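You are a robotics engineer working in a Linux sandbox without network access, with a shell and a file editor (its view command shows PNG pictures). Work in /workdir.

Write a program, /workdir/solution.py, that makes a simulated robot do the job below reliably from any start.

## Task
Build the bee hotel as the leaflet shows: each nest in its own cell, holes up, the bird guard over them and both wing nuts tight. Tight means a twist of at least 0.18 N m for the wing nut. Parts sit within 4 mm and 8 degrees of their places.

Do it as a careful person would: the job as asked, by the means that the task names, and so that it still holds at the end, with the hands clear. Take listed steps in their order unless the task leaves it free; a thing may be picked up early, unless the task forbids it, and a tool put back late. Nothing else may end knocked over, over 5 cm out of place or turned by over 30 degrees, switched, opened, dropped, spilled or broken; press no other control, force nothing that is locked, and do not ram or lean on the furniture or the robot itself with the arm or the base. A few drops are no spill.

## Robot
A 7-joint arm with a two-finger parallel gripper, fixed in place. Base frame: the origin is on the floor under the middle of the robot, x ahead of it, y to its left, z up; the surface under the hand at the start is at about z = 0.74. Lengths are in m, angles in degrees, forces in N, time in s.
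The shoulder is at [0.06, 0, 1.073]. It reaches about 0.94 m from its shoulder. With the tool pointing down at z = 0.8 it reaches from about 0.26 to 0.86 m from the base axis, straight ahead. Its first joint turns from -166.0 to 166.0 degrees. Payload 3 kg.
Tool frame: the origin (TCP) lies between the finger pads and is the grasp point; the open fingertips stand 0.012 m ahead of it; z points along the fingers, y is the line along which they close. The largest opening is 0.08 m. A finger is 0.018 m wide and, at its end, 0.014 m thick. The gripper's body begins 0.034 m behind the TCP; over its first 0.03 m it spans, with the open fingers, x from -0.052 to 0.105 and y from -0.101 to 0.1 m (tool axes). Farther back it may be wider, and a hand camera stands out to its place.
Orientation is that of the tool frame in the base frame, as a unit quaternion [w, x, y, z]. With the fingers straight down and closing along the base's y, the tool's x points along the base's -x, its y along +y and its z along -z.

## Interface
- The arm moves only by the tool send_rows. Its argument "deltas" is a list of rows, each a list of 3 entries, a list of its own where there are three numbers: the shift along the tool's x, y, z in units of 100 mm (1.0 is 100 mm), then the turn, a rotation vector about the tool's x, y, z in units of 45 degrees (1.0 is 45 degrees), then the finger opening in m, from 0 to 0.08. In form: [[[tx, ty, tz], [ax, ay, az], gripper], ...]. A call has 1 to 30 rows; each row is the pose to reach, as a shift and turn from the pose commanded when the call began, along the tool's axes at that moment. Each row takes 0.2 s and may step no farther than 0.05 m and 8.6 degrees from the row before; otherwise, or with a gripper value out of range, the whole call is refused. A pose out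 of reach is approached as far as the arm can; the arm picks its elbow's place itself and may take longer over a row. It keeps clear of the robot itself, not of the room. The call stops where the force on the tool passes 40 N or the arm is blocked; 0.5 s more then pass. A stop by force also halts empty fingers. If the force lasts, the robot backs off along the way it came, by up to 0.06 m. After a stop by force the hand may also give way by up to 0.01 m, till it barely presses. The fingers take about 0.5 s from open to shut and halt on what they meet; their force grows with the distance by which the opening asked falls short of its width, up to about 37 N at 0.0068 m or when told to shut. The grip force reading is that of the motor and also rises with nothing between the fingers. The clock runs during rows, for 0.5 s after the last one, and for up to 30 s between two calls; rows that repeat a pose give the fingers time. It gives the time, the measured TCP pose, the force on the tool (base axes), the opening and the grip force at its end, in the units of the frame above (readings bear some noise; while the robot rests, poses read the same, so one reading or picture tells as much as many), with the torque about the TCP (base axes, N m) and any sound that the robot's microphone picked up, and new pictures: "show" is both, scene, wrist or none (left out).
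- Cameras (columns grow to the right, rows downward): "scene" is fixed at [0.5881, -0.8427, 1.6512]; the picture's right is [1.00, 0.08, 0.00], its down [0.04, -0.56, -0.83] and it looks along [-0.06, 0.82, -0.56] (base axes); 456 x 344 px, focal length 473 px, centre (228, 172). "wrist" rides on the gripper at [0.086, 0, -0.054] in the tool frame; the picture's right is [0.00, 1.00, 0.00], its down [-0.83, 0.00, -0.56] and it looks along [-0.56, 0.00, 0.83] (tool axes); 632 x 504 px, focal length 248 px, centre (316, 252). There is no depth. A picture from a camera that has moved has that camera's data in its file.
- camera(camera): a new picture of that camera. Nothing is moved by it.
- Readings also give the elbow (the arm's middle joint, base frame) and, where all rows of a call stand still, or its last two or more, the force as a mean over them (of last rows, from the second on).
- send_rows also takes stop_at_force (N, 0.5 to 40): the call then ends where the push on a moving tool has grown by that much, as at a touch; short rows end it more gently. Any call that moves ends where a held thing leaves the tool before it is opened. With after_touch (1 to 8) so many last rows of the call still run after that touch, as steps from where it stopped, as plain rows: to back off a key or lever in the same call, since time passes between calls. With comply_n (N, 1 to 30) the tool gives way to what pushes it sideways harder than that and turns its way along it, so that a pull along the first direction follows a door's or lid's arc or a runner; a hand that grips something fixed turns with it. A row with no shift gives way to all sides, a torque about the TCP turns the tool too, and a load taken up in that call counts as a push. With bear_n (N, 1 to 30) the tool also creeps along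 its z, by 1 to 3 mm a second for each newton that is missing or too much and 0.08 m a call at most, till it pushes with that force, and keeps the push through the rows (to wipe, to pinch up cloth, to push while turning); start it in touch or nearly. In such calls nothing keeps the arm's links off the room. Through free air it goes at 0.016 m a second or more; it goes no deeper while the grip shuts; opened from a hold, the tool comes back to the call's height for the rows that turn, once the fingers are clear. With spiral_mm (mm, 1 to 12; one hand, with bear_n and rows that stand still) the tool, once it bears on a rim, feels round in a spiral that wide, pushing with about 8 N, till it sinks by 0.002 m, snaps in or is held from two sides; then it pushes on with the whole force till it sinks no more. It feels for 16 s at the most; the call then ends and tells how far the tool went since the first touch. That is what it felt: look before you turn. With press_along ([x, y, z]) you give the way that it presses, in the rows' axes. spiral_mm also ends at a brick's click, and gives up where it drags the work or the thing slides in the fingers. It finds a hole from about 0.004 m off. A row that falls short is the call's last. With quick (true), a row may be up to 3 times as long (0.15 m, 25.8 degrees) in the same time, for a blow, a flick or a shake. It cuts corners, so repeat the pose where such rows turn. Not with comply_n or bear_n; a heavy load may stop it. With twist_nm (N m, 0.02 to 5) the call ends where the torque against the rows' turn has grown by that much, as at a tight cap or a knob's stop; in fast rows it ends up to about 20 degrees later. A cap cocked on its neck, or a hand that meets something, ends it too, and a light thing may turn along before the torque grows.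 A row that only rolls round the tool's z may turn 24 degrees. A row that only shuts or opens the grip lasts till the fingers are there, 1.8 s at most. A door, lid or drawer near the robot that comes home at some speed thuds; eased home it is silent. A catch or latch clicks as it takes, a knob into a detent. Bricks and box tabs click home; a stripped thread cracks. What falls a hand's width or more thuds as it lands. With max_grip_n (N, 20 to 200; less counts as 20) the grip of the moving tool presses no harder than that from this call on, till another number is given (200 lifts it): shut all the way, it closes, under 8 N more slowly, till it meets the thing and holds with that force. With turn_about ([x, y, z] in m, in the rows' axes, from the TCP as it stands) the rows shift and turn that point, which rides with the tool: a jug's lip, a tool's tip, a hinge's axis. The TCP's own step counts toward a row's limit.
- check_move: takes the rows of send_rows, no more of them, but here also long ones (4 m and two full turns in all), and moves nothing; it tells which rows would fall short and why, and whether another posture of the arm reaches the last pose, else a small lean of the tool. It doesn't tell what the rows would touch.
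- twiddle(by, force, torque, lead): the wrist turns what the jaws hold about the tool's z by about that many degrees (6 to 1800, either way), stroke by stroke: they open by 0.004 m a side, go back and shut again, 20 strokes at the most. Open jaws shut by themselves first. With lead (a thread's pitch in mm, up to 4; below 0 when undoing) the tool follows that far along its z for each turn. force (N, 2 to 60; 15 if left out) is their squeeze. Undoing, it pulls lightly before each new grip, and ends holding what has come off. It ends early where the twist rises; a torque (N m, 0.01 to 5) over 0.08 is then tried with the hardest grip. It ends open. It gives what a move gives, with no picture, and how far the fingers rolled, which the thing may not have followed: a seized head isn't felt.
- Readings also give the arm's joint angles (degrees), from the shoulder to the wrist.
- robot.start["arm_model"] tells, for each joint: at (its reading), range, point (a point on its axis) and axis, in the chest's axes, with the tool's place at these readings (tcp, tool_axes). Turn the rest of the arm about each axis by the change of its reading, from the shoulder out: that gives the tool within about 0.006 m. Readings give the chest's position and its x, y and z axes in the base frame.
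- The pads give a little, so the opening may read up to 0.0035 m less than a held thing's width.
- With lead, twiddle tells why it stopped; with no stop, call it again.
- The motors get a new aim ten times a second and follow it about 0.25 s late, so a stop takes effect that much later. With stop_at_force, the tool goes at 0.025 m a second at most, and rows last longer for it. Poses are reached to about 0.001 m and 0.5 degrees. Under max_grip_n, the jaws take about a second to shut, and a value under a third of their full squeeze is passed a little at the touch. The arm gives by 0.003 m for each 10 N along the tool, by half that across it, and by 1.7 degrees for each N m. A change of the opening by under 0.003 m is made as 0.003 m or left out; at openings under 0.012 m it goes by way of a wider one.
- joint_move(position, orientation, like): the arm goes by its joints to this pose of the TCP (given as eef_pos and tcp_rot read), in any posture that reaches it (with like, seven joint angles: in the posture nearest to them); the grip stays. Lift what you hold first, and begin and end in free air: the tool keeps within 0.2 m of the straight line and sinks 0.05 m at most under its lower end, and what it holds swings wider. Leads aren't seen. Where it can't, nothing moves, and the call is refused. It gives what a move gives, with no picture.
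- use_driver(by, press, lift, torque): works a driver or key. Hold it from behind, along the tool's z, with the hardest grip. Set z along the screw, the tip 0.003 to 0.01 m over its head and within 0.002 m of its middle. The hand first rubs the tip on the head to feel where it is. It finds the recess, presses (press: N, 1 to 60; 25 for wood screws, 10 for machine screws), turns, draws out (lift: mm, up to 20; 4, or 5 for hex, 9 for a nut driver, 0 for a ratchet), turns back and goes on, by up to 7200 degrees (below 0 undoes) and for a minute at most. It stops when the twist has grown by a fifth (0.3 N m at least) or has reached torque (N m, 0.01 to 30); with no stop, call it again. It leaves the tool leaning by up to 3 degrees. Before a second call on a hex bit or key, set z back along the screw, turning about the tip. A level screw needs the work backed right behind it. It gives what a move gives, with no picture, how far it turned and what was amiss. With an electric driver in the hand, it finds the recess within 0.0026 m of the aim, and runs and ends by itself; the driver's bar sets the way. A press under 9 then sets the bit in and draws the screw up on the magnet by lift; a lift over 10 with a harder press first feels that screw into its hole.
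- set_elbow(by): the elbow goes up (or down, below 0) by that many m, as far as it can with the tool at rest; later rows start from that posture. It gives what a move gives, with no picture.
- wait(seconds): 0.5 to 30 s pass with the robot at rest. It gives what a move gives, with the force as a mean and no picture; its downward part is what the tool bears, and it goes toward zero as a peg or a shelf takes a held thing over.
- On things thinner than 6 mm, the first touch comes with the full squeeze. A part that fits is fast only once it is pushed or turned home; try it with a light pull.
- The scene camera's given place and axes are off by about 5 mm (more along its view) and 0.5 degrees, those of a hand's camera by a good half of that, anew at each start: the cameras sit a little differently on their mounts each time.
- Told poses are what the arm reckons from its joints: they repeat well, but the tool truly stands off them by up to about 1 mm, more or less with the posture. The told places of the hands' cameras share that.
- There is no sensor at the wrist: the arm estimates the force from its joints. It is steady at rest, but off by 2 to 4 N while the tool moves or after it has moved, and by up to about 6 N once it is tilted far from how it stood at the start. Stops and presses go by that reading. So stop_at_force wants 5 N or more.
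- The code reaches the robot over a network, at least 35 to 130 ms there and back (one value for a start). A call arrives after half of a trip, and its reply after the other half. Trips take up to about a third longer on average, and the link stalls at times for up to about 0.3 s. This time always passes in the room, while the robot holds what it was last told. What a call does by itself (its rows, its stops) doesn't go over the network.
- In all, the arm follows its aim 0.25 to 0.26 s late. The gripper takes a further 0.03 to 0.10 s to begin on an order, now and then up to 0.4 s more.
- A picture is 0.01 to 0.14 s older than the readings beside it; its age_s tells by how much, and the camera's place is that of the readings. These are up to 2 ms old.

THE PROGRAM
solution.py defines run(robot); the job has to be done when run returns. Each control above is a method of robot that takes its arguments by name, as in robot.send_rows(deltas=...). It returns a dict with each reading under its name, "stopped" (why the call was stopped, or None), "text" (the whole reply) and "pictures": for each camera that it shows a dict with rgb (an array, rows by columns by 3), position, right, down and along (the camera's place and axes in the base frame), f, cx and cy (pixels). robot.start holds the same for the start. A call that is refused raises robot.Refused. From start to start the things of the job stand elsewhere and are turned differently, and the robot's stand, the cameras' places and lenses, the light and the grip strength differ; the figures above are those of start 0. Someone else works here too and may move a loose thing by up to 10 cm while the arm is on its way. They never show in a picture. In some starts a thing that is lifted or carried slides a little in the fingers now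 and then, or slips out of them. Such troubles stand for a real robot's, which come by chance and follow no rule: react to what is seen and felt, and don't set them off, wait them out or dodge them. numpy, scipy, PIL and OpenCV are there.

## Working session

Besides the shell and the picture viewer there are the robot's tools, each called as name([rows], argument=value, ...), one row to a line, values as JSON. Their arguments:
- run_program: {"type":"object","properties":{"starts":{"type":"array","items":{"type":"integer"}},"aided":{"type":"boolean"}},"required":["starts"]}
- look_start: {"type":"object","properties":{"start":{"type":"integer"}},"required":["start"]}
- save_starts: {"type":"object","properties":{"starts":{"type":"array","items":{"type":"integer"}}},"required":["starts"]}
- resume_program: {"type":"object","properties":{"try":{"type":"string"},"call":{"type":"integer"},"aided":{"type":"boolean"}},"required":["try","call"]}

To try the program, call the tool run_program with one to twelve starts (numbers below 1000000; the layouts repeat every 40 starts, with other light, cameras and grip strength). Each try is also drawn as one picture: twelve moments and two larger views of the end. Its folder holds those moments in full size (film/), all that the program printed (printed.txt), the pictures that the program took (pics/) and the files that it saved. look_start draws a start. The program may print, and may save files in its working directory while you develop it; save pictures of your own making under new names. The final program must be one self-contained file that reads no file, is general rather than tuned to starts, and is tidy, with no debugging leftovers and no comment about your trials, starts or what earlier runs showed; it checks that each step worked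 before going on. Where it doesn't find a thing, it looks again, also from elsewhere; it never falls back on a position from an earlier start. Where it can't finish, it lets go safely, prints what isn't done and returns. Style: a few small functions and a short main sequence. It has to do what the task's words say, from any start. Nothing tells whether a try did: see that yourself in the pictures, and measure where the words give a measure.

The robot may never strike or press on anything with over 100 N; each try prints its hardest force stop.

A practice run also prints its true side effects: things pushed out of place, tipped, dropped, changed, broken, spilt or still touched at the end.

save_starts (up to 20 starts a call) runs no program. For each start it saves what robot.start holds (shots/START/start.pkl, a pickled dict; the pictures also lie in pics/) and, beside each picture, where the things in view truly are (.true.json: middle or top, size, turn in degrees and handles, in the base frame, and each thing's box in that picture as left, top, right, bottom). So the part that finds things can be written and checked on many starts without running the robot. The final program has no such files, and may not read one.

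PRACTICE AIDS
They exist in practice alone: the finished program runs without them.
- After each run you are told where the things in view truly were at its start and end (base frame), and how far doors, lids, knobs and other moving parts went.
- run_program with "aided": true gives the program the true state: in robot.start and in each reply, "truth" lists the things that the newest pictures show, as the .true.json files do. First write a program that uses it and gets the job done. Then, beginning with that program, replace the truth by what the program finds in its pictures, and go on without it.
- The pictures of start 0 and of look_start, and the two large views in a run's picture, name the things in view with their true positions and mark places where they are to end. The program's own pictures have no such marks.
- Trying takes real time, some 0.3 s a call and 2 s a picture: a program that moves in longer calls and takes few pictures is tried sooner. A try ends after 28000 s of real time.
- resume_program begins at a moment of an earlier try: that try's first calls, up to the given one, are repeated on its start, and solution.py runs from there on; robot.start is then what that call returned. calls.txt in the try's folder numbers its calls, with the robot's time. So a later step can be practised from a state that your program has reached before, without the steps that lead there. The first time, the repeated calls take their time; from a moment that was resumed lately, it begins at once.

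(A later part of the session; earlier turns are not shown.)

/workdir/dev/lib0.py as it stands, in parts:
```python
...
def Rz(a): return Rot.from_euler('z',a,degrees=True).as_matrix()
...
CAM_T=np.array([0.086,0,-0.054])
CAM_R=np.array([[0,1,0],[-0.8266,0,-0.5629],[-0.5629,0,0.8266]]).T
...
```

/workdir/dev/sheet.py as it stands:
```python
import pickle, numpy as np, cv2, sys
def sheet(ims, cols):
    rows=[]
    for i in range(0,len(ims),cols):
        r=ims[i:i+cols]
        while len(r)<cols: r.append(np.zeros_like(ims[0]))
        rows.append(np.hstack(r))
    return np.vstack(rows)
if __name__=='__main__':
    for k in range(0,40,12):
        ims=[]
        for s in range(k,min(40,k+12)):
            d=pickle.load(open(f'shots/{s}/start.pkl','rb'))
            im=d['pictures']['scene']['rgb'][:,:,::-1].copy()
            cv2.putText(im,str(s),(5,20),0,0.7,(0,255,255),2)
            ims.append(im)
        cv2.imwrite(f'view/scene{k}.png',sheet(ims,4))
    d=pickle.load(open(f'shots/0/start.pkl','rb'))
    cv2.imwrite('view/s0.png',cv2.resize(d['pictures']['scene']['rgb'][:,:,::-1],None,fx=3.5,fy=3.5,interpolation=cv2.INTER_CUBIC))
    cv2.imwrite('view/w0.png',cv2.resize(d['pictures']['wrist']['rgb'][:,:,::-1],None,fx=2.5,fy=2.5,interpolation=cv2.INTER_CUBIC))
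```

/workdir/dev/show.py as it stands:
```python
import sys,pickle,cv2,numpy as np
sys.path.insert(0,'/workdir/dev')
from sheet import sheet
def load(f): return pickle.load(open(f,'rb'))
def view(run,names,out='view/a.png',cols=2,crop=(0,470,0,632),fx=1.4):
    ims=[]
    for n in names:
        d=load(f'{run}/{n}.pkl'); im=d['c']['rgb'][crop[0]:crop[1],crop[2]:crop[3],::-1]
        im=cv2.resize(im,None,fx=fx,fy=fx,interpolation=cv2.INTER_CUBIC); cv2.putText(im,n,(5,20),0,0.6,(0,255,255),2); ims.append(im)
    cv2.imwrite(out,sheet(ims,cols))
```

```bash
cd /workdir; cat > dev/dims.py <<'EOF'
import sys; sys.path.insert(0,'/workdir/dev')
from lib0 import *; from show import load; from sheet import sheet
from scipy.optimize import least_squares
from scipy.ndimage import map_coordinates
import glob
def halfspaces(poly,z0,z1):
    poly=np.array(poly,float); e=np.roll(poly,-1,0)-poly; n=np.stack([e[:,1],-e[:,0]],1); n/=np.linalg.norm(n,axis=1)[:,None]
    if ((poly.mean(0)-poly)*n).sum(1).max()>0: n=-n
    A=np.vstack([np.c_[n,np.zeros(len(n))],[[0,0,1],[0,0,-1]]]); return A,np.r_[(n*poly).sum(1),z1,-z0]
def rect(x0,x1,y0,y1): return [(x0,y0),(x1,y0),(x1,y1),(x0,y1)]
def ngon(x,y,r,n=16): a=np.arange(n)*2*np.pi/n; return np.c_[x+r*np.cos(a),y+r*np.sin(a)]
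def hidden(P,eye,solids,eps=0.3):
    D=eye-P; h=np.zeros(len(P),bool)
    for A,b in solids:
        num=b-eps-P@A.T; den=D@A.T+1e-12; t=num/den
        h|=np.maximum(np.where(den<0,t,-9).max(1),0)<np.minimum(np.where(den>0,t,9).min(1),1)
    return h
def seg(a,b,n,m=0.08):
    a=np.array(a,float);b=np.array(b,float);t=np.linspace(m,1-m,n)[:,None]; return np.c_[a+(b-a)*t,np.tile((b-a)/np.linalg.norm(b-a),(n,1))]
def circ(x,y,z,r,n=16,a0=0,a1=360):
    a=np.radians(np.linspace(a0,a1,n,endpoint=False)); return np.c_[x+r*np.cos(a),y+r*np.sin(a),z+0*a,-np.sin(a),np.cos(a),0*a]
def sil(x,y,z0,z1,r,eye,n=6):
    d=eye[:2]-[x,y]; L=np.linalg.norm(d); a=np.arctan2(d[1],d[0]); w=np.arccos(min(r/L,1))
    return np.vstack([seg((x+r*np.cos(a+s*w),y+r*np.sin(a+s*w),z0),(x+r*np.cos(a+s*w),y+r*np.sin(a+s*w),z1),n) for s in(-1,1)])
def loop(poly,z,n): return np.vstack([seg((*poly[i],z),(*poly[(i+1)%len(poly)],z),n) for i in range(len(poly))])
def camera(v,q):
    c=v['c']; M=np.stack([c['right'],c['down'],c['along']],1); pos=c['position']
    if q.get('usetool'): M=v['R']@CAM_R; pos=v['p']+v['R']@CAM_T
    return pos*1000+M@[q['tx'],q['ty'],q['tz']],M@Rot.from_rotvec([q['rx'],q['ry'],q['rz']],degrees=True).as_matrix()
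def project(P,pos,M,q):
    d=(P-pos)@M; x=d[:,:2]/d[:,2:]; return x*q['f']*(1+q['k1']*(x*x).sum(1,keepdims=True))+[316+q['cx'],252+q['cy']]
def fingermask(uv): return (uv[:,1]>315)|(uv[:,1]<6)|(uv[:,0]<6)|(uv[:,0]>626)
def geo(model,key,q,v):
    pos,M=camera(v,q); R=Rz(q[key+'a']); o=np.array([q[key+'x'],q[key+'y'],740+q[key+'z']]); eye=R.T@(pos-o)
    E,S=model(q,eye); P=E[:,:3]@R.T+o
    uv=project(P,pos,M,q); t=project(P+0.1*E[:,3:]@R.T,pos,M,q)-uv; t/=np.linalg.norm(t,axis=1)[:,None]
    return uv,np.c_[-t[:,1],t[:,0]],E,S,eye
def measure(v,uv,n,rng):
    im=v['im']; s=np.arange(-rng-1,rng+1.01,0.25); t=np.c_[n[:,1],-n[:,0]]; prof=0
    for k in(-1,0,1):
        xy=(uv+k*t-0.5)[:,None]+s[None,:,None]*n[:,None]
        prof=prof+np.stack([map_coordinates(im[...,ch],[xy[...,1],xy[...,0]],order=3,prefilter=False,mode='nearest') for ch in range(3)],-1)/3
    g=np.linalg.norm(prof[:,4:]-prof[:,:-4],axis=2); s=s[2:-2]
    i=g[:,1:-1].argmax(1)+1; r=np.arange(len(i)); a,b,c=g[r,i-1],g[r,i],g[r,i+1]
    ok=(b>=a)&(b>=c)&(b>8); return s[i]+0.25*0.5*(a-c)/np.minimum(a-2*b+c,-1e-6),ok,b
def fit(jobs,q,free,rngs=(4,3,2,1.5,1.5)):
    for rng in rngs:
        obs=[]
        for model,key,v in jobs:
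            uv,n,E,S,eye=geo(model,key,q,v); ok=~hidden(E[:,:3],eye,[halfspaces(*s) for s in S])&~fingermask(uv)
            d,g,b=measure(v,uv,n,rng); ok&=g; obs.append((ok,(uv+d[:,None]*n)[ok],n[ok],np.minimum(b[ok]/25,1)))
        x0=np.array([q[k] for k in free],float)
        def res(x,split=False):
            qq=dict(q,**dict(zip(free,x))); r=[((geo(m,k,qq,v)[0][o[0]]-o[1])*o[2]).sum(1)*o[3] for (m,k,v),o in zip(jobs,obs)]
            return r if split else np.r_[np.concatenate(r),(x-x0)*0.01]
        r=least_squares(res,x0,loss='cauchy',f_scale=0.4,x_scale=[0.01 if k=='k1' else 1 for k in free],max_nfev=6); q.update(zip(free,r.x))
    rs=res(r.x,True); print('rms',[round(float(1.48*np.median(abs(a))),2) for a in rs if len(a)]); return obs
def draw(jobs,q,out,fx=3,cols=2,half=(150,110)):
    ims=[]
    for model,key,v in jobs:
        uv,n,E,S,eye=geo(model,key,q,v); ok=~hidden(E[:,:3],eye,[halfspaces(*s) for s in S])&~fingermask(uv)
        c=np.round((uv[ok].max(0)+uv[ok].min(0))/2).astype(int); c=np.clip(c,half,np.array([632,504])-half); o=c-half
        im=cv2.resize(v['c']['rgb'][o[1]:o[1]+2*half[1],o[0]:o[0]+2*half[0],::-1],None,fx=fx,fy=fx,interpolation=cv2.INTER_CUBIC)
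        for p in (uv[ok]-o)*fx-0.5: cv2.circle(im,(int(round(p[0])),int(round(p[1]))),1,(255,0,255),-1)
        ims.append(im)
    cv2.imwrite(out,sheet(ims,cols))
def getv(f):
    from scipy.ndimage import spline_filter
    v=load(f); im=v['c']['rgb'].astype(float); v['im']=np.stack([spline_filter(im[...,k]) for k in range(3)],-1); return v
def case(q,eye):
    g=lambda s:[q[k] for k in s.split()]
    ox,oy,ix,iy,h,fl,gw,gd,px,sy,sr=g('ox oy ix iy h fl gw gd px sy sr')
    ay,ai,ex,ey,e2x,e2y,rh=g('ay ai ex ey e2x e2y rh')
    E=[seg((-ox,-oy,h),(ox,-oy,h),30),seg((-ox+8,oy,h),(ox-8,oy,h),30),seg((-ox,-oy,0),(ox,-oy,0),20)]
    S=[(rect(-ox,ox,-oy,-iy-gd),0,h),(rect(-ox+8,ox-8,iy+gd,oy),0,h),(rect(-ox,ox,-oy,oy-8),0,fl)]
    for s in(-1,1):
        E+=[seg((s*ox,-oy,h),(s*ox,oy-8,h),20),seg((s*ox,-oy,0),(s*ox,-oy,h),10),seg((s*ox,-oy,0),(s*ox,40,0),10),seg((s*ix,-iy,fl),(s*ix,iy,fl),10),seg((-ix,s*iy,fl),(ix,s*iy,fl),14)]
        S+=[(rect(s*(ix+gd),s*ox,-oy,oy-8),0,h)]
        for t in(-1,1):
            E+=[seg((s*ix,t*6,h),(s*ix,t*iy,h),8),seg((s*ix,t*gw,fl),(s*ix,t*gw,h-8),10)]; S+=[(rect(s*ix,s*(ix+gd),t*gw,t*iy),0,h)]
            E+=[seg((t*(px+6),s*iy,h),(t*ix,s*iy,h),8)]+[seg((t*px+k*gw,s*iy,fl),(t*px+k*gw,s*iy,h-8),10) for k in(-1,1)]; S+=[(rect(t*(px+gw),t*ix,s*iy,s*(iy+gd)),0,h)]
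        E+=[seg((-px+6,s*iy,h),(px-6,s*iy,h),8)]; S+=[(rect(-px+gw,px-gw,s*iy,s*(iy+gd)),0,h)]
        roof=[(0,ay),(s*ex,ey),(s*e2x,e2y),(0,ai)]
        E+=[seg((*roof[0],rh),(*roof[1],rh),20),seg((*roof[2],rh),(*roof[3],rh),20),seg((*roof[1],rh),(*roof[2],rh),4,.2),seg((*roof[0],0),(*roof[1],0),12),seg((*roof[1],0),(*roof[1],rh),8),seg((*roof[2],0),(*roof[2],rh),8)]; S+=[(roof,0,rh)]
        E+=[sil(0,s*sy,h+5,130,sr,eye,10),circ(0,s*sy,q['sh'],q['st'],8)]; S+=[(ngon(0,s*sy,sr,8),h,145)]
    return np.vstack(E),S
q=dict(tx=-.5,ty=1.6,tz=5,rx=.57,ry=.2,rz=-.5,f=247.7,k1=0,cx=0,cy=0,cx_=0,
 Cx=388.7,Cy=423.1,Cz=0,Ca=-77.4,ox=95,oy=66,ix=82.3,iy=54,h=82,fl=12,gw=3.5,gd=5,px=28.5,sy=61,sr=3,sh=149,st=2.3,ay=136.8,ai=124.5,ex=113,ey=59,e2x=108,e2y=50,rh=92)
if __name__=='__main__':
    jobs=[(case,'C',getv(f'runs/005_start0/case{k}.pkl')) for k in range(8)]
    fr='tx ty tz rx ry rz Cx Cy Ca ox oy ix iy h fl gw px sy sr sh st ay ai ex ey e2x e2y rh'.split()
    pr=lambda q:print({k:round(float(v),3) for k,v in q.items()})
    fit(jobs,q,fr); pr(q)
    q2=dict(q); fit(jobs,q2,fr+['f','k1','cx','cy'],(1.5,1.5)); pr(q2)
    q3=dict(q,usetool=1); fit(jobs,q3,fr,(3,2,1.5,1.5)); pr(q3)
    draw(jobs[:4],q,'view/a.png',fx=2.2,half=(190,160))
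    pickle.dump(q,open('dev/q.pkl','wb'))
EOF
time python3 dev/dims.py
```

```text
rms [0.3, 0.29, 0.17, 0.27, 0.29, 0.26, 0.45, 0.28]
{'tx': -0.195, 'ty': 1.171, 'tz': 2.513, 'rx': 0.287, 'ry': 0.008, 'rz': 0.194, 'f': 247.7, 'k1': 0.0, 'cx': 0.0, 'cy': 0.0, 'cx_': 0.0, 'Cx': 388.502, 'Cy': 423.386, 'Cz': 0.0, 'Ca': -78.184, 'ox': 96.107, 'oy': 67.195, 'ix': 83.988, 'iy': 54.959, 'h': 81.48, 'fl': 12.065, 'gw': 3.221, 'gd': 5.0, 'px': 28.966, 'sy': 61.141, 'sr': 2.773, 'sh': 147.729, 'st': 2.129, 'ay': 137.809, 'ai': 125.821, 'ex': 110.019, 'ey': 60.869, 'e2x': 109.724, 'e2y': 49.224, 'rh': 92.953}
rms [0.29, 0.29, 0.17, 0.24, 0.29, 0.28, 0.43, 0.3]
{'tx': -0.127, 'ty': 1.108, 'tz': 2.891, 'rx': 0.163, 'ry': 0.058, 'rz': 0.225, 'f': 247.689, 'k1': -0.002, 'cx': 0.377, 'cy': 0.589, 'cx_': 0.0, 'Cx': 388.545, 'Cy': 423.407, 'Cz': 0.0, 'Ca': -78.206, 'ox': 95.967, 'oy': 67.102, 'ix': 83.851, 'iy': 54.871, 'h': 81.457, 'fl': 12.085, 'gw': 3.211, 'gd': 5.0, 'px': 28.919, 'sy': 61.052, 'sr': 2.773, 'sh': 147.684, 'st': 2.132, 'ay': 137.573, 'ai': 125.594, 'ex': 109.866, 'ey': 60.759, 'e2x': 109.571, 'e2y': 49.136, 'rh': 92.889}
rms [0.24, 0.55, 0.29, 0.48, 0.19, 0.36, 0.2, 0.31]
{'tx': -0.709, 'ty': 1.307, 'tz': 2.508, 'rx': 0.406, 'ry': 0.193, 'rz': -0.136, 'f': 247.7, 'k1': 0.0, 'cx': 0.0, 'cy': 0.0, 'cx_': 0.0, 'Cx': 388.054, 'Cy': 423.96, 'Cz': 0.0, 'Ca': -77.809, 'ox': 96.022, 'oy': 67.3, 'ix': 83.955, 'iy': 54.957, 'h': 82.662, 'fl': 13.298, 'gw': 3.223, 'gd': 5.0, 'px': 28.95, 'sy': 61.046, 'sr': 2.762, 'sh': 149.183, 'st': 2.138, 'ay': 137.79, 'ai': 125.826, 'ex': 109.85, 'ey': 60.883, 'e2x': 109.554, 'e2y': 49.25, 'rh': 94.283, 'usetool': 1.0}
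real	0m18.440s
user	0m22.182s
sys	0m0.212s
```

View /workdir/view/a.png

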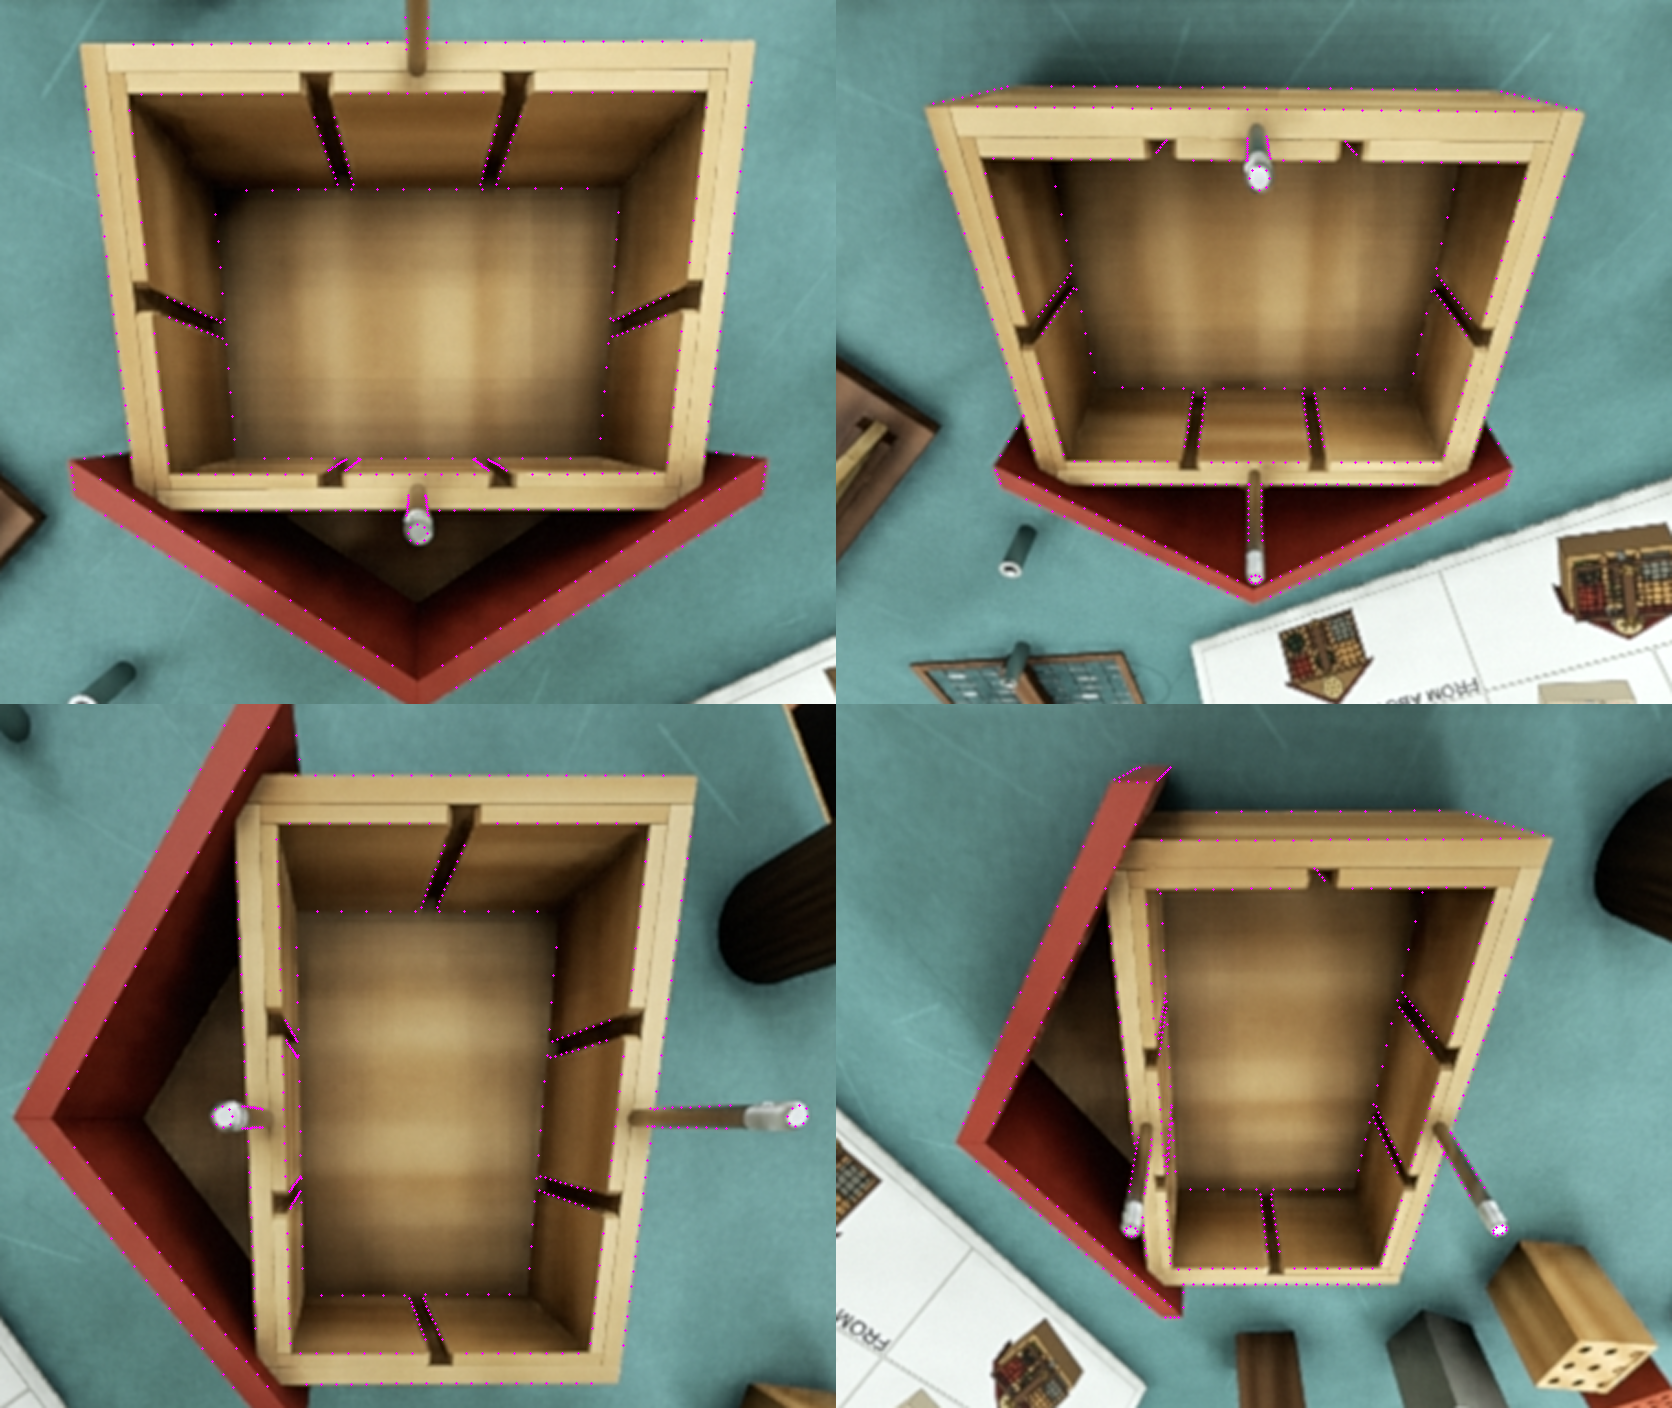

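```bash
cd /workdir; cat > /tmp/a.py <<'EOF'
import sys; sys.path.insert(0,'dev')
from dims import *
q=pickle.load(open('dev/q.pkl','rb'))
for ut in (0,1):
  for k in range(8):
    v=getv(f'runs/005_start0/case{k}.pkl'); qq=dict(q,usetool=ut)
    fit([(case,'C',v)],qq,'tx ty tz rx ry rz'.split(),(2,1.5,1.5))
    print(k,[round(qq[a],2) for a in 'tx ty tz rx ry rz'.split()])
EOF
python3 /tmp/a.py | paste - - 
```

```text
rms [0.19]	0 [np.float64(-0.84), np.float64(1.71), np.float64(2.84), np.float64(0.4), np.float64(0.17), np.float64(0.26)]
rms [0.22]	1 [np.float64(-0.09), np.float64(1.41), np.float64(2.59), np.float64(0.34), np.float64(0.01), np.float64(0.21)]
rms [0.16]	2 [np.float64(-0.64), np.float64(1.2), np.float64(2.59), np.float64(0.3), np.float64(0.13), np.float64(0.21)]
rms [0.22]	3 [np.float64(0.17), np.float64(1.15), np.float64(2.34), np.float64(0.25), np.float64(-0.07), np.float64(0.14)]
rms [0.18]	4 [np.float64(-0.38), np.float64(0.93), np.float64(2.45), np.float64(0.25), np.float64(0.08), np.float64(0.25)]
rms [0.22]	5 [np.float64(0.17), np.float64(0.64), np.float64(2.33), np.float64(0.15), np.float64(-0.05), np.float64(0.11)]
rms [0.16]	6 [np.float64(-0.94), np.float64(1.48), np.float64(2.7), np.float64(0.39), np.float64(0.09), np.float64(0.22)]
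rms [0.22]	7 [np.float64(0.12), np.float64(1.13), np.float64(2.67), np.float64(0.33), np.float64(-0.05), np.float64(0.07)]
rms [0.19]	0 [np.float64(-1.95), np.float64(1.46), np.float64(3.63), np.float64(0.47), np.float64(0.18), np.float64(0.23)]
rms [0.22]	1 [np.float64(-0.93), np.float64(0.68), np.float64(3.56), np.float64(0.32), np.float64(-0.0), np.float64(0.14)]
rms [0.15]	2 [np.float64(-1.02), np.float64(0.02), np.float64(3.54), np.float64(0.31), np.float64(0.13), np.float64(0.2)]
rms [0.22]	3 [np.float64(-0.13), np.float64(-0.43), np.float64(2.41), np.float64(0.39), np.float64(-0.13), np.float64(0.03)]
rms [0.18]	4 [np.float64(0.16), np.float64(0.46), np.float64(3.6), np.float64(0.34), np.float64(0.12), np.float64(0.22)]
rms [0.22]	5 [np.float64(0.67), np.float64(-0.63), np.float64(3.11), np.float64(0.16), np.float64(0.03), np.float64(0.19)]
rms [0.16]	6 [np.float64(-0.62), np.float64(1.99), np.float64(3.98), np.float64(0.45), np.float64(0.09), np.float64(0.27)]
rms [0.22]	7 [np.float64(0.2), np.float64(0.77), np.float64(4.1), np.float64(0.4), np.float64(-0.1), np.float64(0.14)]
```

```bash
cd /workdir; cat > /tmp/a.py <<'EOF'
import sys; sys.path.insert(0,'dev')
from dims import *
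q=pickle.load(open('dev/q.pkl','rb'))
def bp(n,x,y,z,o,yaw):
    ox,oy={'rack0':(0,0),'rack1':(820,0),'nut0':(0,600),'nut2':(820,600),'guard1':(0,1200),'guard2':(820,1200)}[n]
    u,v=(x-ox+.5)/2+110,(y-oy+.5)/2+50
    pos,M=camera(load(f'runs/005_start0/{n}.pkl'),q); d=M@[(u-316)/247.7,(v-252)/247.7,1]; P=pos+d*(740+z-pos[2])/d[2]
    return np.round(Rz(yaw).T@(P-[*o,740]),1)
L=(577,189),-35
for a in [('rack0',94,99,15),('rack0',140,447,15),('rack1',856,44,15),('rack1',1517,45,15),('rack1',1003,358,15),('rack0',380,177,27),('rack0',620,177,27),('rack1',1197,98,27),('rack1',1464,98,27),('rack0',272,393,27),('rack0',607,393,27),('rack0',293,287,27),('nut0',311,1081,27),('nut0',292,872,32),('nut0',257,872,32),('nut0',328,872,32),('nut0',270,787,43),('nut0',290,813,43),('nut0',279,952,43),('rack0',219,457,85),('rack0',363,457,85),('rack0',379,457,85)]: print(a,bp(*a,*L))
G=(804,307),-73
for a in [('guard1',80,1275,5),('guard1',733,1269,5),('guard1',118,1304,5),('guard1',218,1586,5),('guard1',406,1308,16),('guard1',368,1308,16),('guard1',379,1400,16),('guard1',437,1400,16),('guard1',172,1352,3),('guard1',240,1352,3)]: print(a,bp(*a,*G))
EOF
python3 /tmp/a.py; python3 - <<'EOF'
import sys; sys.path.insert(0,'dev')
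from show import *
r='runs/005_start0/'
def c(n,y0,y1,x0,x1,f): return cv2.resize(load(r+n+'.pkl')['c']['rgb'][y0:y1,x0:x1,::-1],(520,400),interpolation=cv2.INTER_CUBIC)
cv2.imwrite('view/a.png',sheet([c('nut2',90,160,265,365,1),c('nut2',190,250,275,355,1),c('nut1',140,220,220,324,1),c('guard1',20,140,260,416,1),c('fing0',310,410,251,381,1),c('fing50',310,410,181,311,1)],3))
EOF
```

```text
('rack0', 94, 99, 15) [ 158.6 -145.7   15. ]
('rack0', 140, 447, 15) [160.1  21.6  15. ]
('rack1', 856, 44, 15) [ 157.6 -147.3   15. ]
('rack1', 1517, 45, 15) [ -96.7 -147.1   15. ]
('rack1', 1003, 358, 15) [158.6  18.8  15. ]
('rack0', 380, 177, 27) [  27.6 -109.5   27. ]
('rack0', 620, 177, 27) [ -79.7 -108.8   27. ]
('rack1', 1197, 98, 27) [  26.6 -132.5   27. ]
('rack1', 1464, 98, 27) [ -77.8 -132.6   27. ]
('rack0', 272, 393, 27) [ 83.3 -10.5  27. ]
('rack0', 607, 393, 27) [-82.6 -10.   27. ]
('rack0', 293, 287, 27) [ 69.7 -61.7  27. ]
('nut0', 311, 1081, 27) [ 72.1 -62.6  27. ]
('nut0', 292, 872, 32) [129.4 -61.8  32. ]
('nut0', 257, 872, 32) [129.4 -53.2  32. ]
('nut0', 328, 872, 32) [129.4 -70.7  32. ]
('nut0', 270, 787, 43) [147.  -60.6  43. ]
('nut0', 290, 813, 43) [141.7 -64.6  43. ]
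('nut0', 279, 952, 43) [111.2 -60.2  43. ]
('rack0', 219, 457, 85) [88.5  2.1 85. ]
('rack0', 363, 457, 85) [32.4  2.2 85. ]
('rack0', 379, 457, 85) [26.1  2.2 85. ]
('guard1', 80, 1275, 5) [ 94.9 -67.1   5. ]
('guard1', 733, 1269, 5) [-93.2 -67.4   5. ]
('guard1', 118, 1304, 5) [ 87.4 -59.5   5. ]
('guard1', 218, 1586, 5) [94.7 64.7  5. ]
('guard1', 406, 1308, 16) [  1.  -61.5  16. ]
('guard1', 368, 1308, 16) [ 11.7 -61.6  16. ]
('guard1', 379, 1400, 16) [ 10.1 -34.6  16. ]
('guard1', 437, 1400, 16) [ -8.7 -34.5  16. ]
('guard1', 172, 1352, 3) [ 77.3 -44.7   3. ]
('guard1', 240, 1352, 3) [ 55.2 -44.6   3. ]
```

View /workdir/view/a.png

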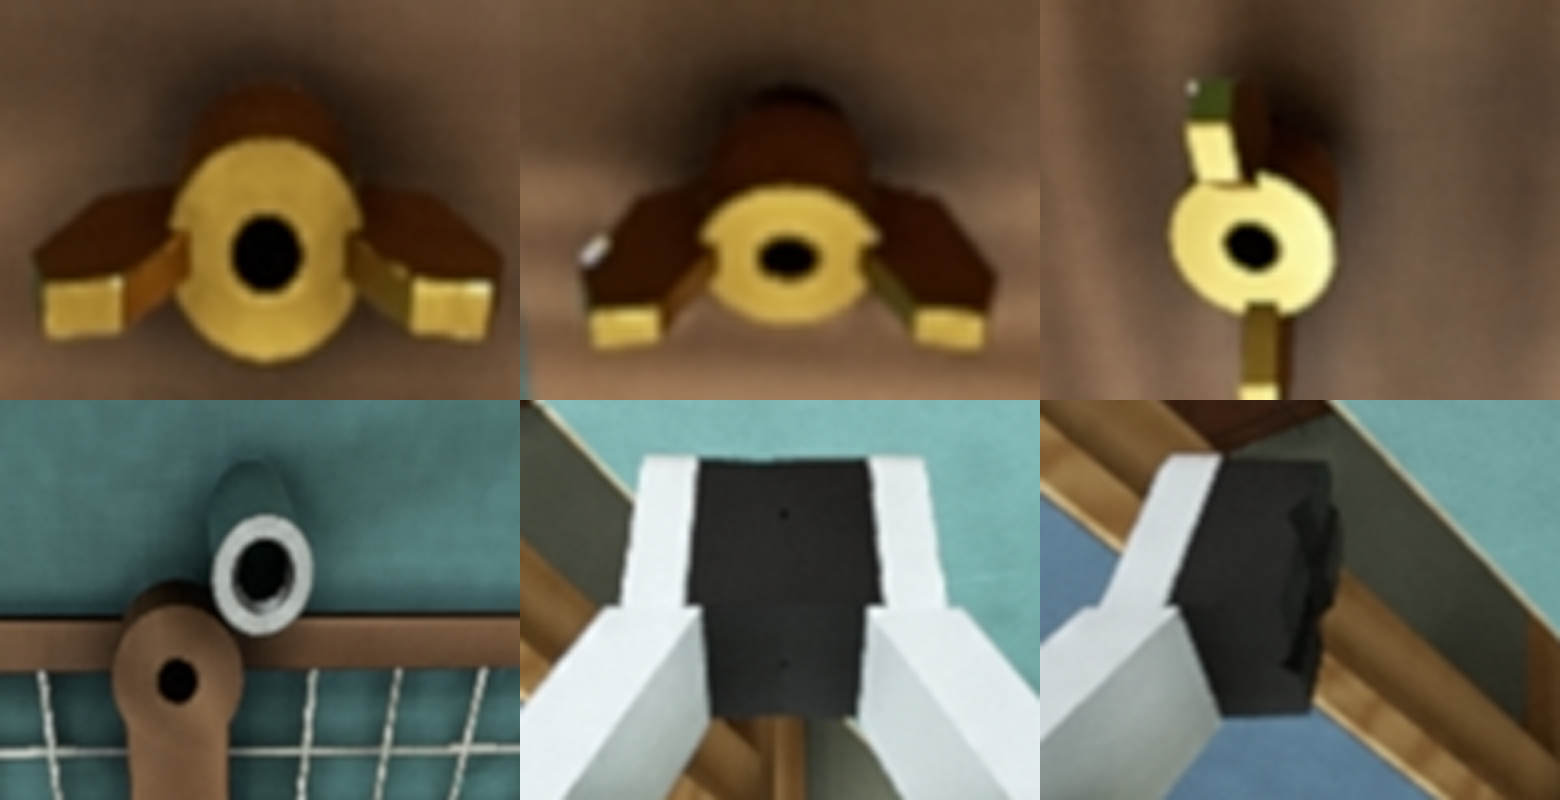

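```bash
cd /workdir; cat > dev/dims2.py <<'EOF'
import sys; sys.path.insert(0,'/workdir/dev')
from dims import *
q=pickle.load(open('dev/q.pkl','rb'))
def boxe(x0,x1,y0,y1,z0,z1,n=12,bottom=False):
    p=rect(x0,x1,y0,y1); E=[seg((x0,y,z1),(x1,y,z1),n if x1-x0>15 else 2,.08 if x1-x0>15 else .3) for y in(y0,y1)]+[seg((x,y0,z1),(x,y1,z1),n if y1-y0>15 else 2,.08 if y1-y0>15 else .3) for x in(x0,x1)]
    if z1-z0>8: E+=[seg((*a,z0),(*a,z1),max(2,int((z1-z0)/8)),.2) for a in p]
    if bottom: E+=[loop(p,z0,n)]
    return E,[(p,z0,z1)]
def rack(q,eye):
    E,S=boxe(q['bx0'],q['bx1'],q['by0'],q['by1'],0,q['bh'],20,True)
    for k,(x,y,l) in enumerate([(0,0,q['ll']),(q['sx'],q['s1'],q['sl']),(q['sx'],q['s2'],q['sl'])]):
        e,s=boxe(x-l,x+l,y-q['dt'],y+q['dt'],28,q['dh'],20); E+=e;S+=s+[(rect(x-l,x+l,y-3,y+3),15,28)]
        for t in(-1,1):
            e,s=boxe(x-l+q['rl'],x+l-q['rl'],y+t*3.3,y+t*q['rw'],q['rh_']-1,q['rh_']); E+=e[1:2];S+=s
            if k==0: E+=[seg((t*q['px']+a*q['sw'],b*q['dt'],55),(t*q['px']+a*q['sw'],b*q['dt'],78),5) for a in(-1,1) for b in (-1,1)]+[seg((t*q['px']-1.5,b*q['dt'],q['sd']),(t*q['px']+1.5,b*q['dt'],q['sd']),3) for b in(-1,1)]
            else: E+=[seg((x+a*q['sw2'],y+t*q['dt'],30),(x+a*q['sw2'],y+t*q['dt'],47),5) for a in(-1,1)]+[seg((x-1.5,y+t*q['dt'],q['sd2']),(x+1.5,y+t*q['dt'],q['sd2']),3)]
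    for y in(q['s1'],q['s2']): E+=[circ(q['pgx'],y,q['pgz'],q['pgr'],8)]
    return np.vstack(E),S
def nut(q,eye):
    E=[circ(0,0,q['nh'],q['nr'],10,30,165),circ(0,0,q['nh'],q['nr'],10,210,345),circ(0,0,q['nh'],q['nb'],12),circ(0,0,q['n0'],q['nr'],16),sil(0,0,q['n0'],q['nh'],q['nr'],eye,3)];S=[(ngon(0,0,q['nr']),q['n0'],q['nh'])]
    for s in(-1,1):
        E+=[loop(rect(s*q['w0'],s*q['w1'],-q['wt'],q['wt']),q['wh'],3)]+[seg((s*20,-1,q['wz']),(s*20,1,q['wz']),2)]; S+=[(rect(s*12,s*18,-q['wt'],q['wt']),32,q['wh'])]
    return np.vstack(E),S
def guard(q,eye):
    E,S=[],[]
    for s in(-1,1):
        E+=[seg((s*q['gx'],-q['gy'],q['gh']),(s*q['gx'],q['gy'],q['gh']),16),seg((s*q['gix'],-q['giy'],q['gh']),(s*q['gix'],q['giy'],q['gh']),16)]
        for t in(-1,1): E+=[seg((s*14,t*q[k],q['gh']),(s*86,t*q[k],q['gh']),10) for k in('gy','giy')]
        E+=[seg((s*q['gb'],-50,z),(s*q['gb'],50,z),14) for z in(q['gbh'],)]+[circ(0,s*q['ghy'],q['gbh'],q['ghr'],12),circ(0,s*q['ghy'],q['gbh'],q['gbr'],14,s*90-110,s*90+110)]
        S+=[(ngon(0,s*q['ghy'],q['gbr']),0,q['gbh'])]
    S+=[(rect(-q['gb'],q['gb'],-61,61),0,q['gbh'])]
    return np.vstack(E),S
def spacer(q,eye):
    return np.vstack([circ(0,0,q['ph'],q['pr'],20),circ(0,0,q['ph'],q['pi'],14),sil(0,0,0,q['ph'],q['pr'],eye,8)]),[(ngon(0,0,q['pr']),0,q['ph'])]
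q.update(Lx=577,Ly=189,Lz=0,La=-35,bx0=-97,bx1=158.6,by0=-146.5,by1=20,bh=15,ll=88,sl=59.5,sx=-28,s1=-62,s2=-120,dt=3,dh=85,rl=5,rw=10.5,rh_=25,sw=3.3,sw2=3.3,sd=50,sd2=50,pgx=70.5,pgz=27,pgr=2,
 Nx=647,Ny=65,Nz=0,Na=-35,Mx=614,My=18,Mz=0,Ma=-35,nh=32,n0=21,nr=8.5,nb=3,w0=12.5,w1=18,wt=2,wh=43,wz=38,
 Gx=804,Gy=307,Gz=0,Ga=-73,gx=95,gy=67,gix=88,giy=60,gh=5,gb=9,gbh=16,ghy=61,ghr=3.2,gbr=10.5,Sx=723,Sy=294,Sz=0,Sa=0,ph=38,pr=6.5,pi=4)
V=lambda *n:[getv(f'runs/005_start0/{a}.pkl') for a in n]
def go(jobs,fr,rngs):
    fr=fr.split(); fit(jobs,q,fr,rngs); print({k:round(float(q[k]),2) for k in fr})
j1=[(rack,'L',v) for v in V('rack0','rack1','rack2','rack3','nut0','nut1','nut2')]
go(j1,'Lx Ly La bx0 bx1 by0 by1 bh ll sl sx s1 s2 dt dh rw rh_ sw sw2 sd sd2 pgx pgz pgr',(3,2,1.5,1.5))
j2=[(nut,k,v) for v in V('nut0','nut2','nut1') for k in 'NM']
go(j2,'Nx Ny Na Mx My Ma nh n0 nr nb w0 w1 wt wh wz',(2.5,2,1.5,1.5))
j3=[(guard,'G',v) for v in V('guard1','guard2','guard0','spacer0')]
go(j3,'Gx Gy Ga gx gy gix giy gh gb gbh ghy ghr gbr',(3,2,1.5,1.5))
j4=[(spacer,'S',v) for v in V('guard1','guard2','guard0')]
go(j4,'Sx Sy ph pr pi',(3,2,1.5,1.5))
for k in 'NM': print(Rz(q['La']).T@[q[k+'x']-q['Lx'],q[k+'y']-q['Ly'],0])
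draw([j1[0],j1[1],j3[0],j3[1]],q,'view/a.png',fx=2,half=(190,140)); a=cv2.imread('view/a.png')
draw([j2[0],j2[3],j4[0],j4[1]],q,'view/b.png',fx=5,cols=4,half=(38,38)); cv2.imwrite('view/a.png',np.vstack([a,cv2.imread('view/b.png')]))
EOF
python3 dev/dims2.py
```

```text
Traceback (most recent call last):
  File "/workdir/dev/dims2.py", line 42, in <module>
    go(j1,'Lx Ly La bx0 bx1 by0 by1 bh ll sl sx s1 s2 dt dh rw rh_ sw sw2 sd sd2 pgx pgz pgr',(3,2,1.5,1.5))
    ~~^^^^^^^^^^^^^^^^^^^^^^^^^^^^^^^^^^^^^^^^^^^^^^^^^^^^^^^^^^^^^^^^^^^^^^^^^^^^^^^^^^^^^^^^^^^^^^^^^^^^^^
  File "/workdir/dev/dims2.py", line 40, in go
    fr=fr.split(); fit(jobs,q,fr,rngs); print({k:round(float(q[k]),2) for k in fr})
                   ~~~^^^^^^^^^^^^^^^^
  File "/workdir/dev/dims.py", line 56, in fit
    r=least_squares(res,x0,loss='cauchy',f_scale=0.4,x_scale=[0.01 if k=='k1' else 1 for k in free],max_nfev=6); q.update(zip(free,r.x))
  File "/workdir/dev/dims.py", line 54, in res
    qq=dict(q,**dict(zip(free,x))); r=[((geo(m,k,qq,v)[0][o[0]]-o[1])*o[2]).sum(1)*o[3] for (m,k,v),o in zip(jobs,obs)]
                                         ~~~~~~~~~~~~~~~~^^^^^^
IndexError: boolean index did not match indexed array along axis 0; size of axis is 564 but size of corresponding boolean axis is 576
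```

View /workdir/view/a.png

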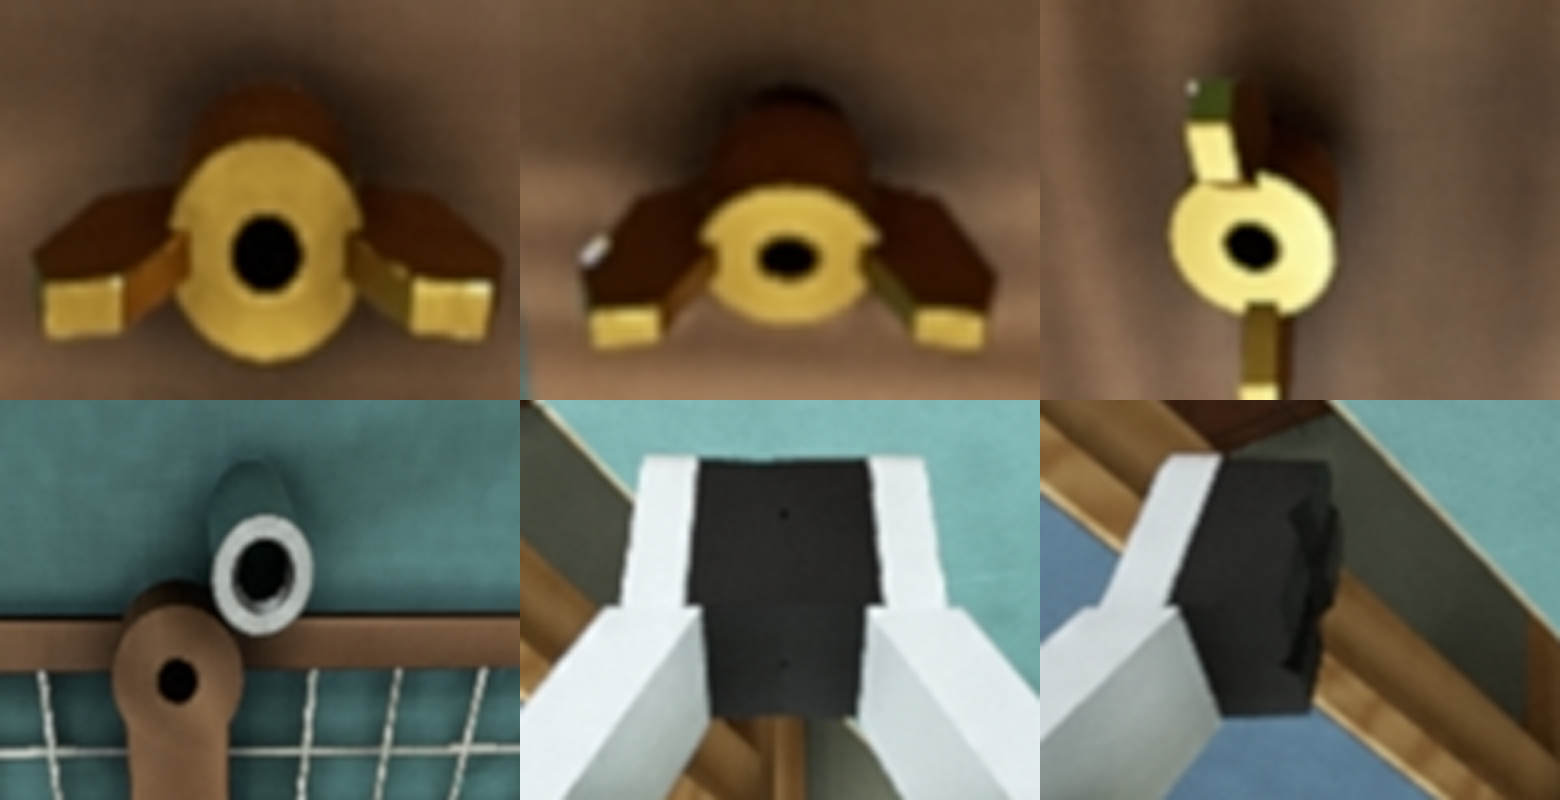

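```bash
cd /workdir; sed -i 's|max(2,int((z1-z0)/8))|(7 if z1-z0>30 else 2)|' dev/dims2.py; python3 dev/dims2.py
```

```text
rms [0.28, 0.43, 0.29, 0.34, 0.64, 0.5, 0.65]
{'Lx': 577.86, 'Ly': 187.97, 'La': -34.94, 'bx0': -100.07, 'bx1': 159.69, 'by0': -146.16, 'by1': 23.19, 'bh': 13.13, 'll': 87.8, 'sl': 59.14, 'sx': -28.08, 's1': -61.93, 's2': -119.85, 'dt': 3.18, 'dh': 84.05, 'rw': 9.96, 'rh_': 26.45, 'sw': 3.41, 'sw2': 3.31, 'sd': 52.56, 'sd2': 49.89, 'pgx': 69.69, 'pgz': 27.63, 'pgr': 1.48}
rms [1.7, 1.29, 0.91, 1.38, 1.34, 1.34]
{'Nx': 647.0, 'Ny': 65.0, 'Na': -35.0, 'Mx': 614.0, 'My': 18.0, 'Ma': -35.0, 'nh': 32.0, 'n0': 21.0, 'nr': 8.5, 'nb': 3.0, 'w0': 12.5, 'w1': 18.0, 'wt': 2.0, 'wh': 43.0, 'wz': 38.0}
rms [0.53, 0.24, 0.37, 1.36]
{'Gx': 804.47, 'Gy': 305.78, 'Ga': -72.98, 'gx': 95.94, 'gy': 67.02, 'gix': 88.14, 'giy': 59.06, 'gh': 3.16, 'gb': 8.95, 'gbh': 14.26, 'ghy': 61.08, 'ghr': 3.27, 'gbr': 11.09}
rms [0.21, 0.5, 0.71]
{'Sx': 723.54, 'Sy': 293.6, 'ph': 36.42, 'pr': 6.68, 'pi': 4.15}
[127.1057879  -61.21213474   0.        ]
[ 126.97028834 -118.64019094    0.        ]
```

```bash
cd /workdir; sed -i 's|max_nfev=6|max_nfev=25|; s|return pos\*1000+M@|return pos*1000-np.array([0.4,-0.8,-1.15])*(not q.get("usetool"))+M@|' dev/dims.py; sed -i 's/Nx=647,Ny=65,/Nx=647.4,Ny=64.6,/; s/Mx=614,My=18,/Mx=614.3,My=17.1,/; s/bx0=-97,bx1=158.6,by0=-146.5,by1=20/bx0=-100,bx1=159.6,by0=-146.5,by1=23/' dev/dims2.py; python3 dev/dims2.py
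```

```text
rms [0.3, 0.44, 0.3, 0.34, 0.67, 0.57, 0.7]
{'Lx': 577.47, 'Ly': 188.76, 'La': -34.94, 'bx0': -100.08, 'bx1': 159.68, 'by0': -146.16, 'by1': 23.16, 'bh': 14.29, 'll': 87.79, 'sl': 59.14, 'sx': -28.09, 's1': -61.93, 's2': -119.85, 'dt': 3.18, 'dh': 85.2, 'rw': 9.96, 'rh_': 27.6, 'sw': 3.41, 'sw2': 3.32, 'sd': 54.85, 'sd2': 51.05, 'pgx': 69.12, 'pgz': 27.02, 'pgr': 0.71}
rms [0.31, 0.35, 0.42, 0.43, 0.35, 0.31]
{'Nx': 647.15, 'Ny': 65.1, 'Na': -35.01, 'Mx': 613.83, 'My': 17.66, 'Ma': -34.98, 'nh': 32.96, 'n0': 19.06, 'nr': 8.6, 'nb': 2.95, 'w0': 11.8, 'w1': 18.09, 'wt': 2.0, 'wh': 42.16, 'wz': 36.24}
rms [0.53, 0.25, 0.36, 1.24]
{'Gx': 804.07, 'Gy': 306.58, 'Ga': -72.99, 'gx': 95.94, 'gy': 67.02, 'gix': 88.15, 'giy': 59.07, 'gh': 4.3, 'gb': 8.95, 'gbh': 15.39, 'ghy': 61.08, 'ghr': 3.27, 'gbr': 11.1}
rms [0.21, 0.49, 0.72]
{'Sx': 723.14, 'Sy': 294.4, 'ph': 37.57, 'pr': 6.68, 'pi': 4.15}
[127.94238801 -61.465883     0.        ]
[ 127.80316269 -119.44070721    0.        ]
```

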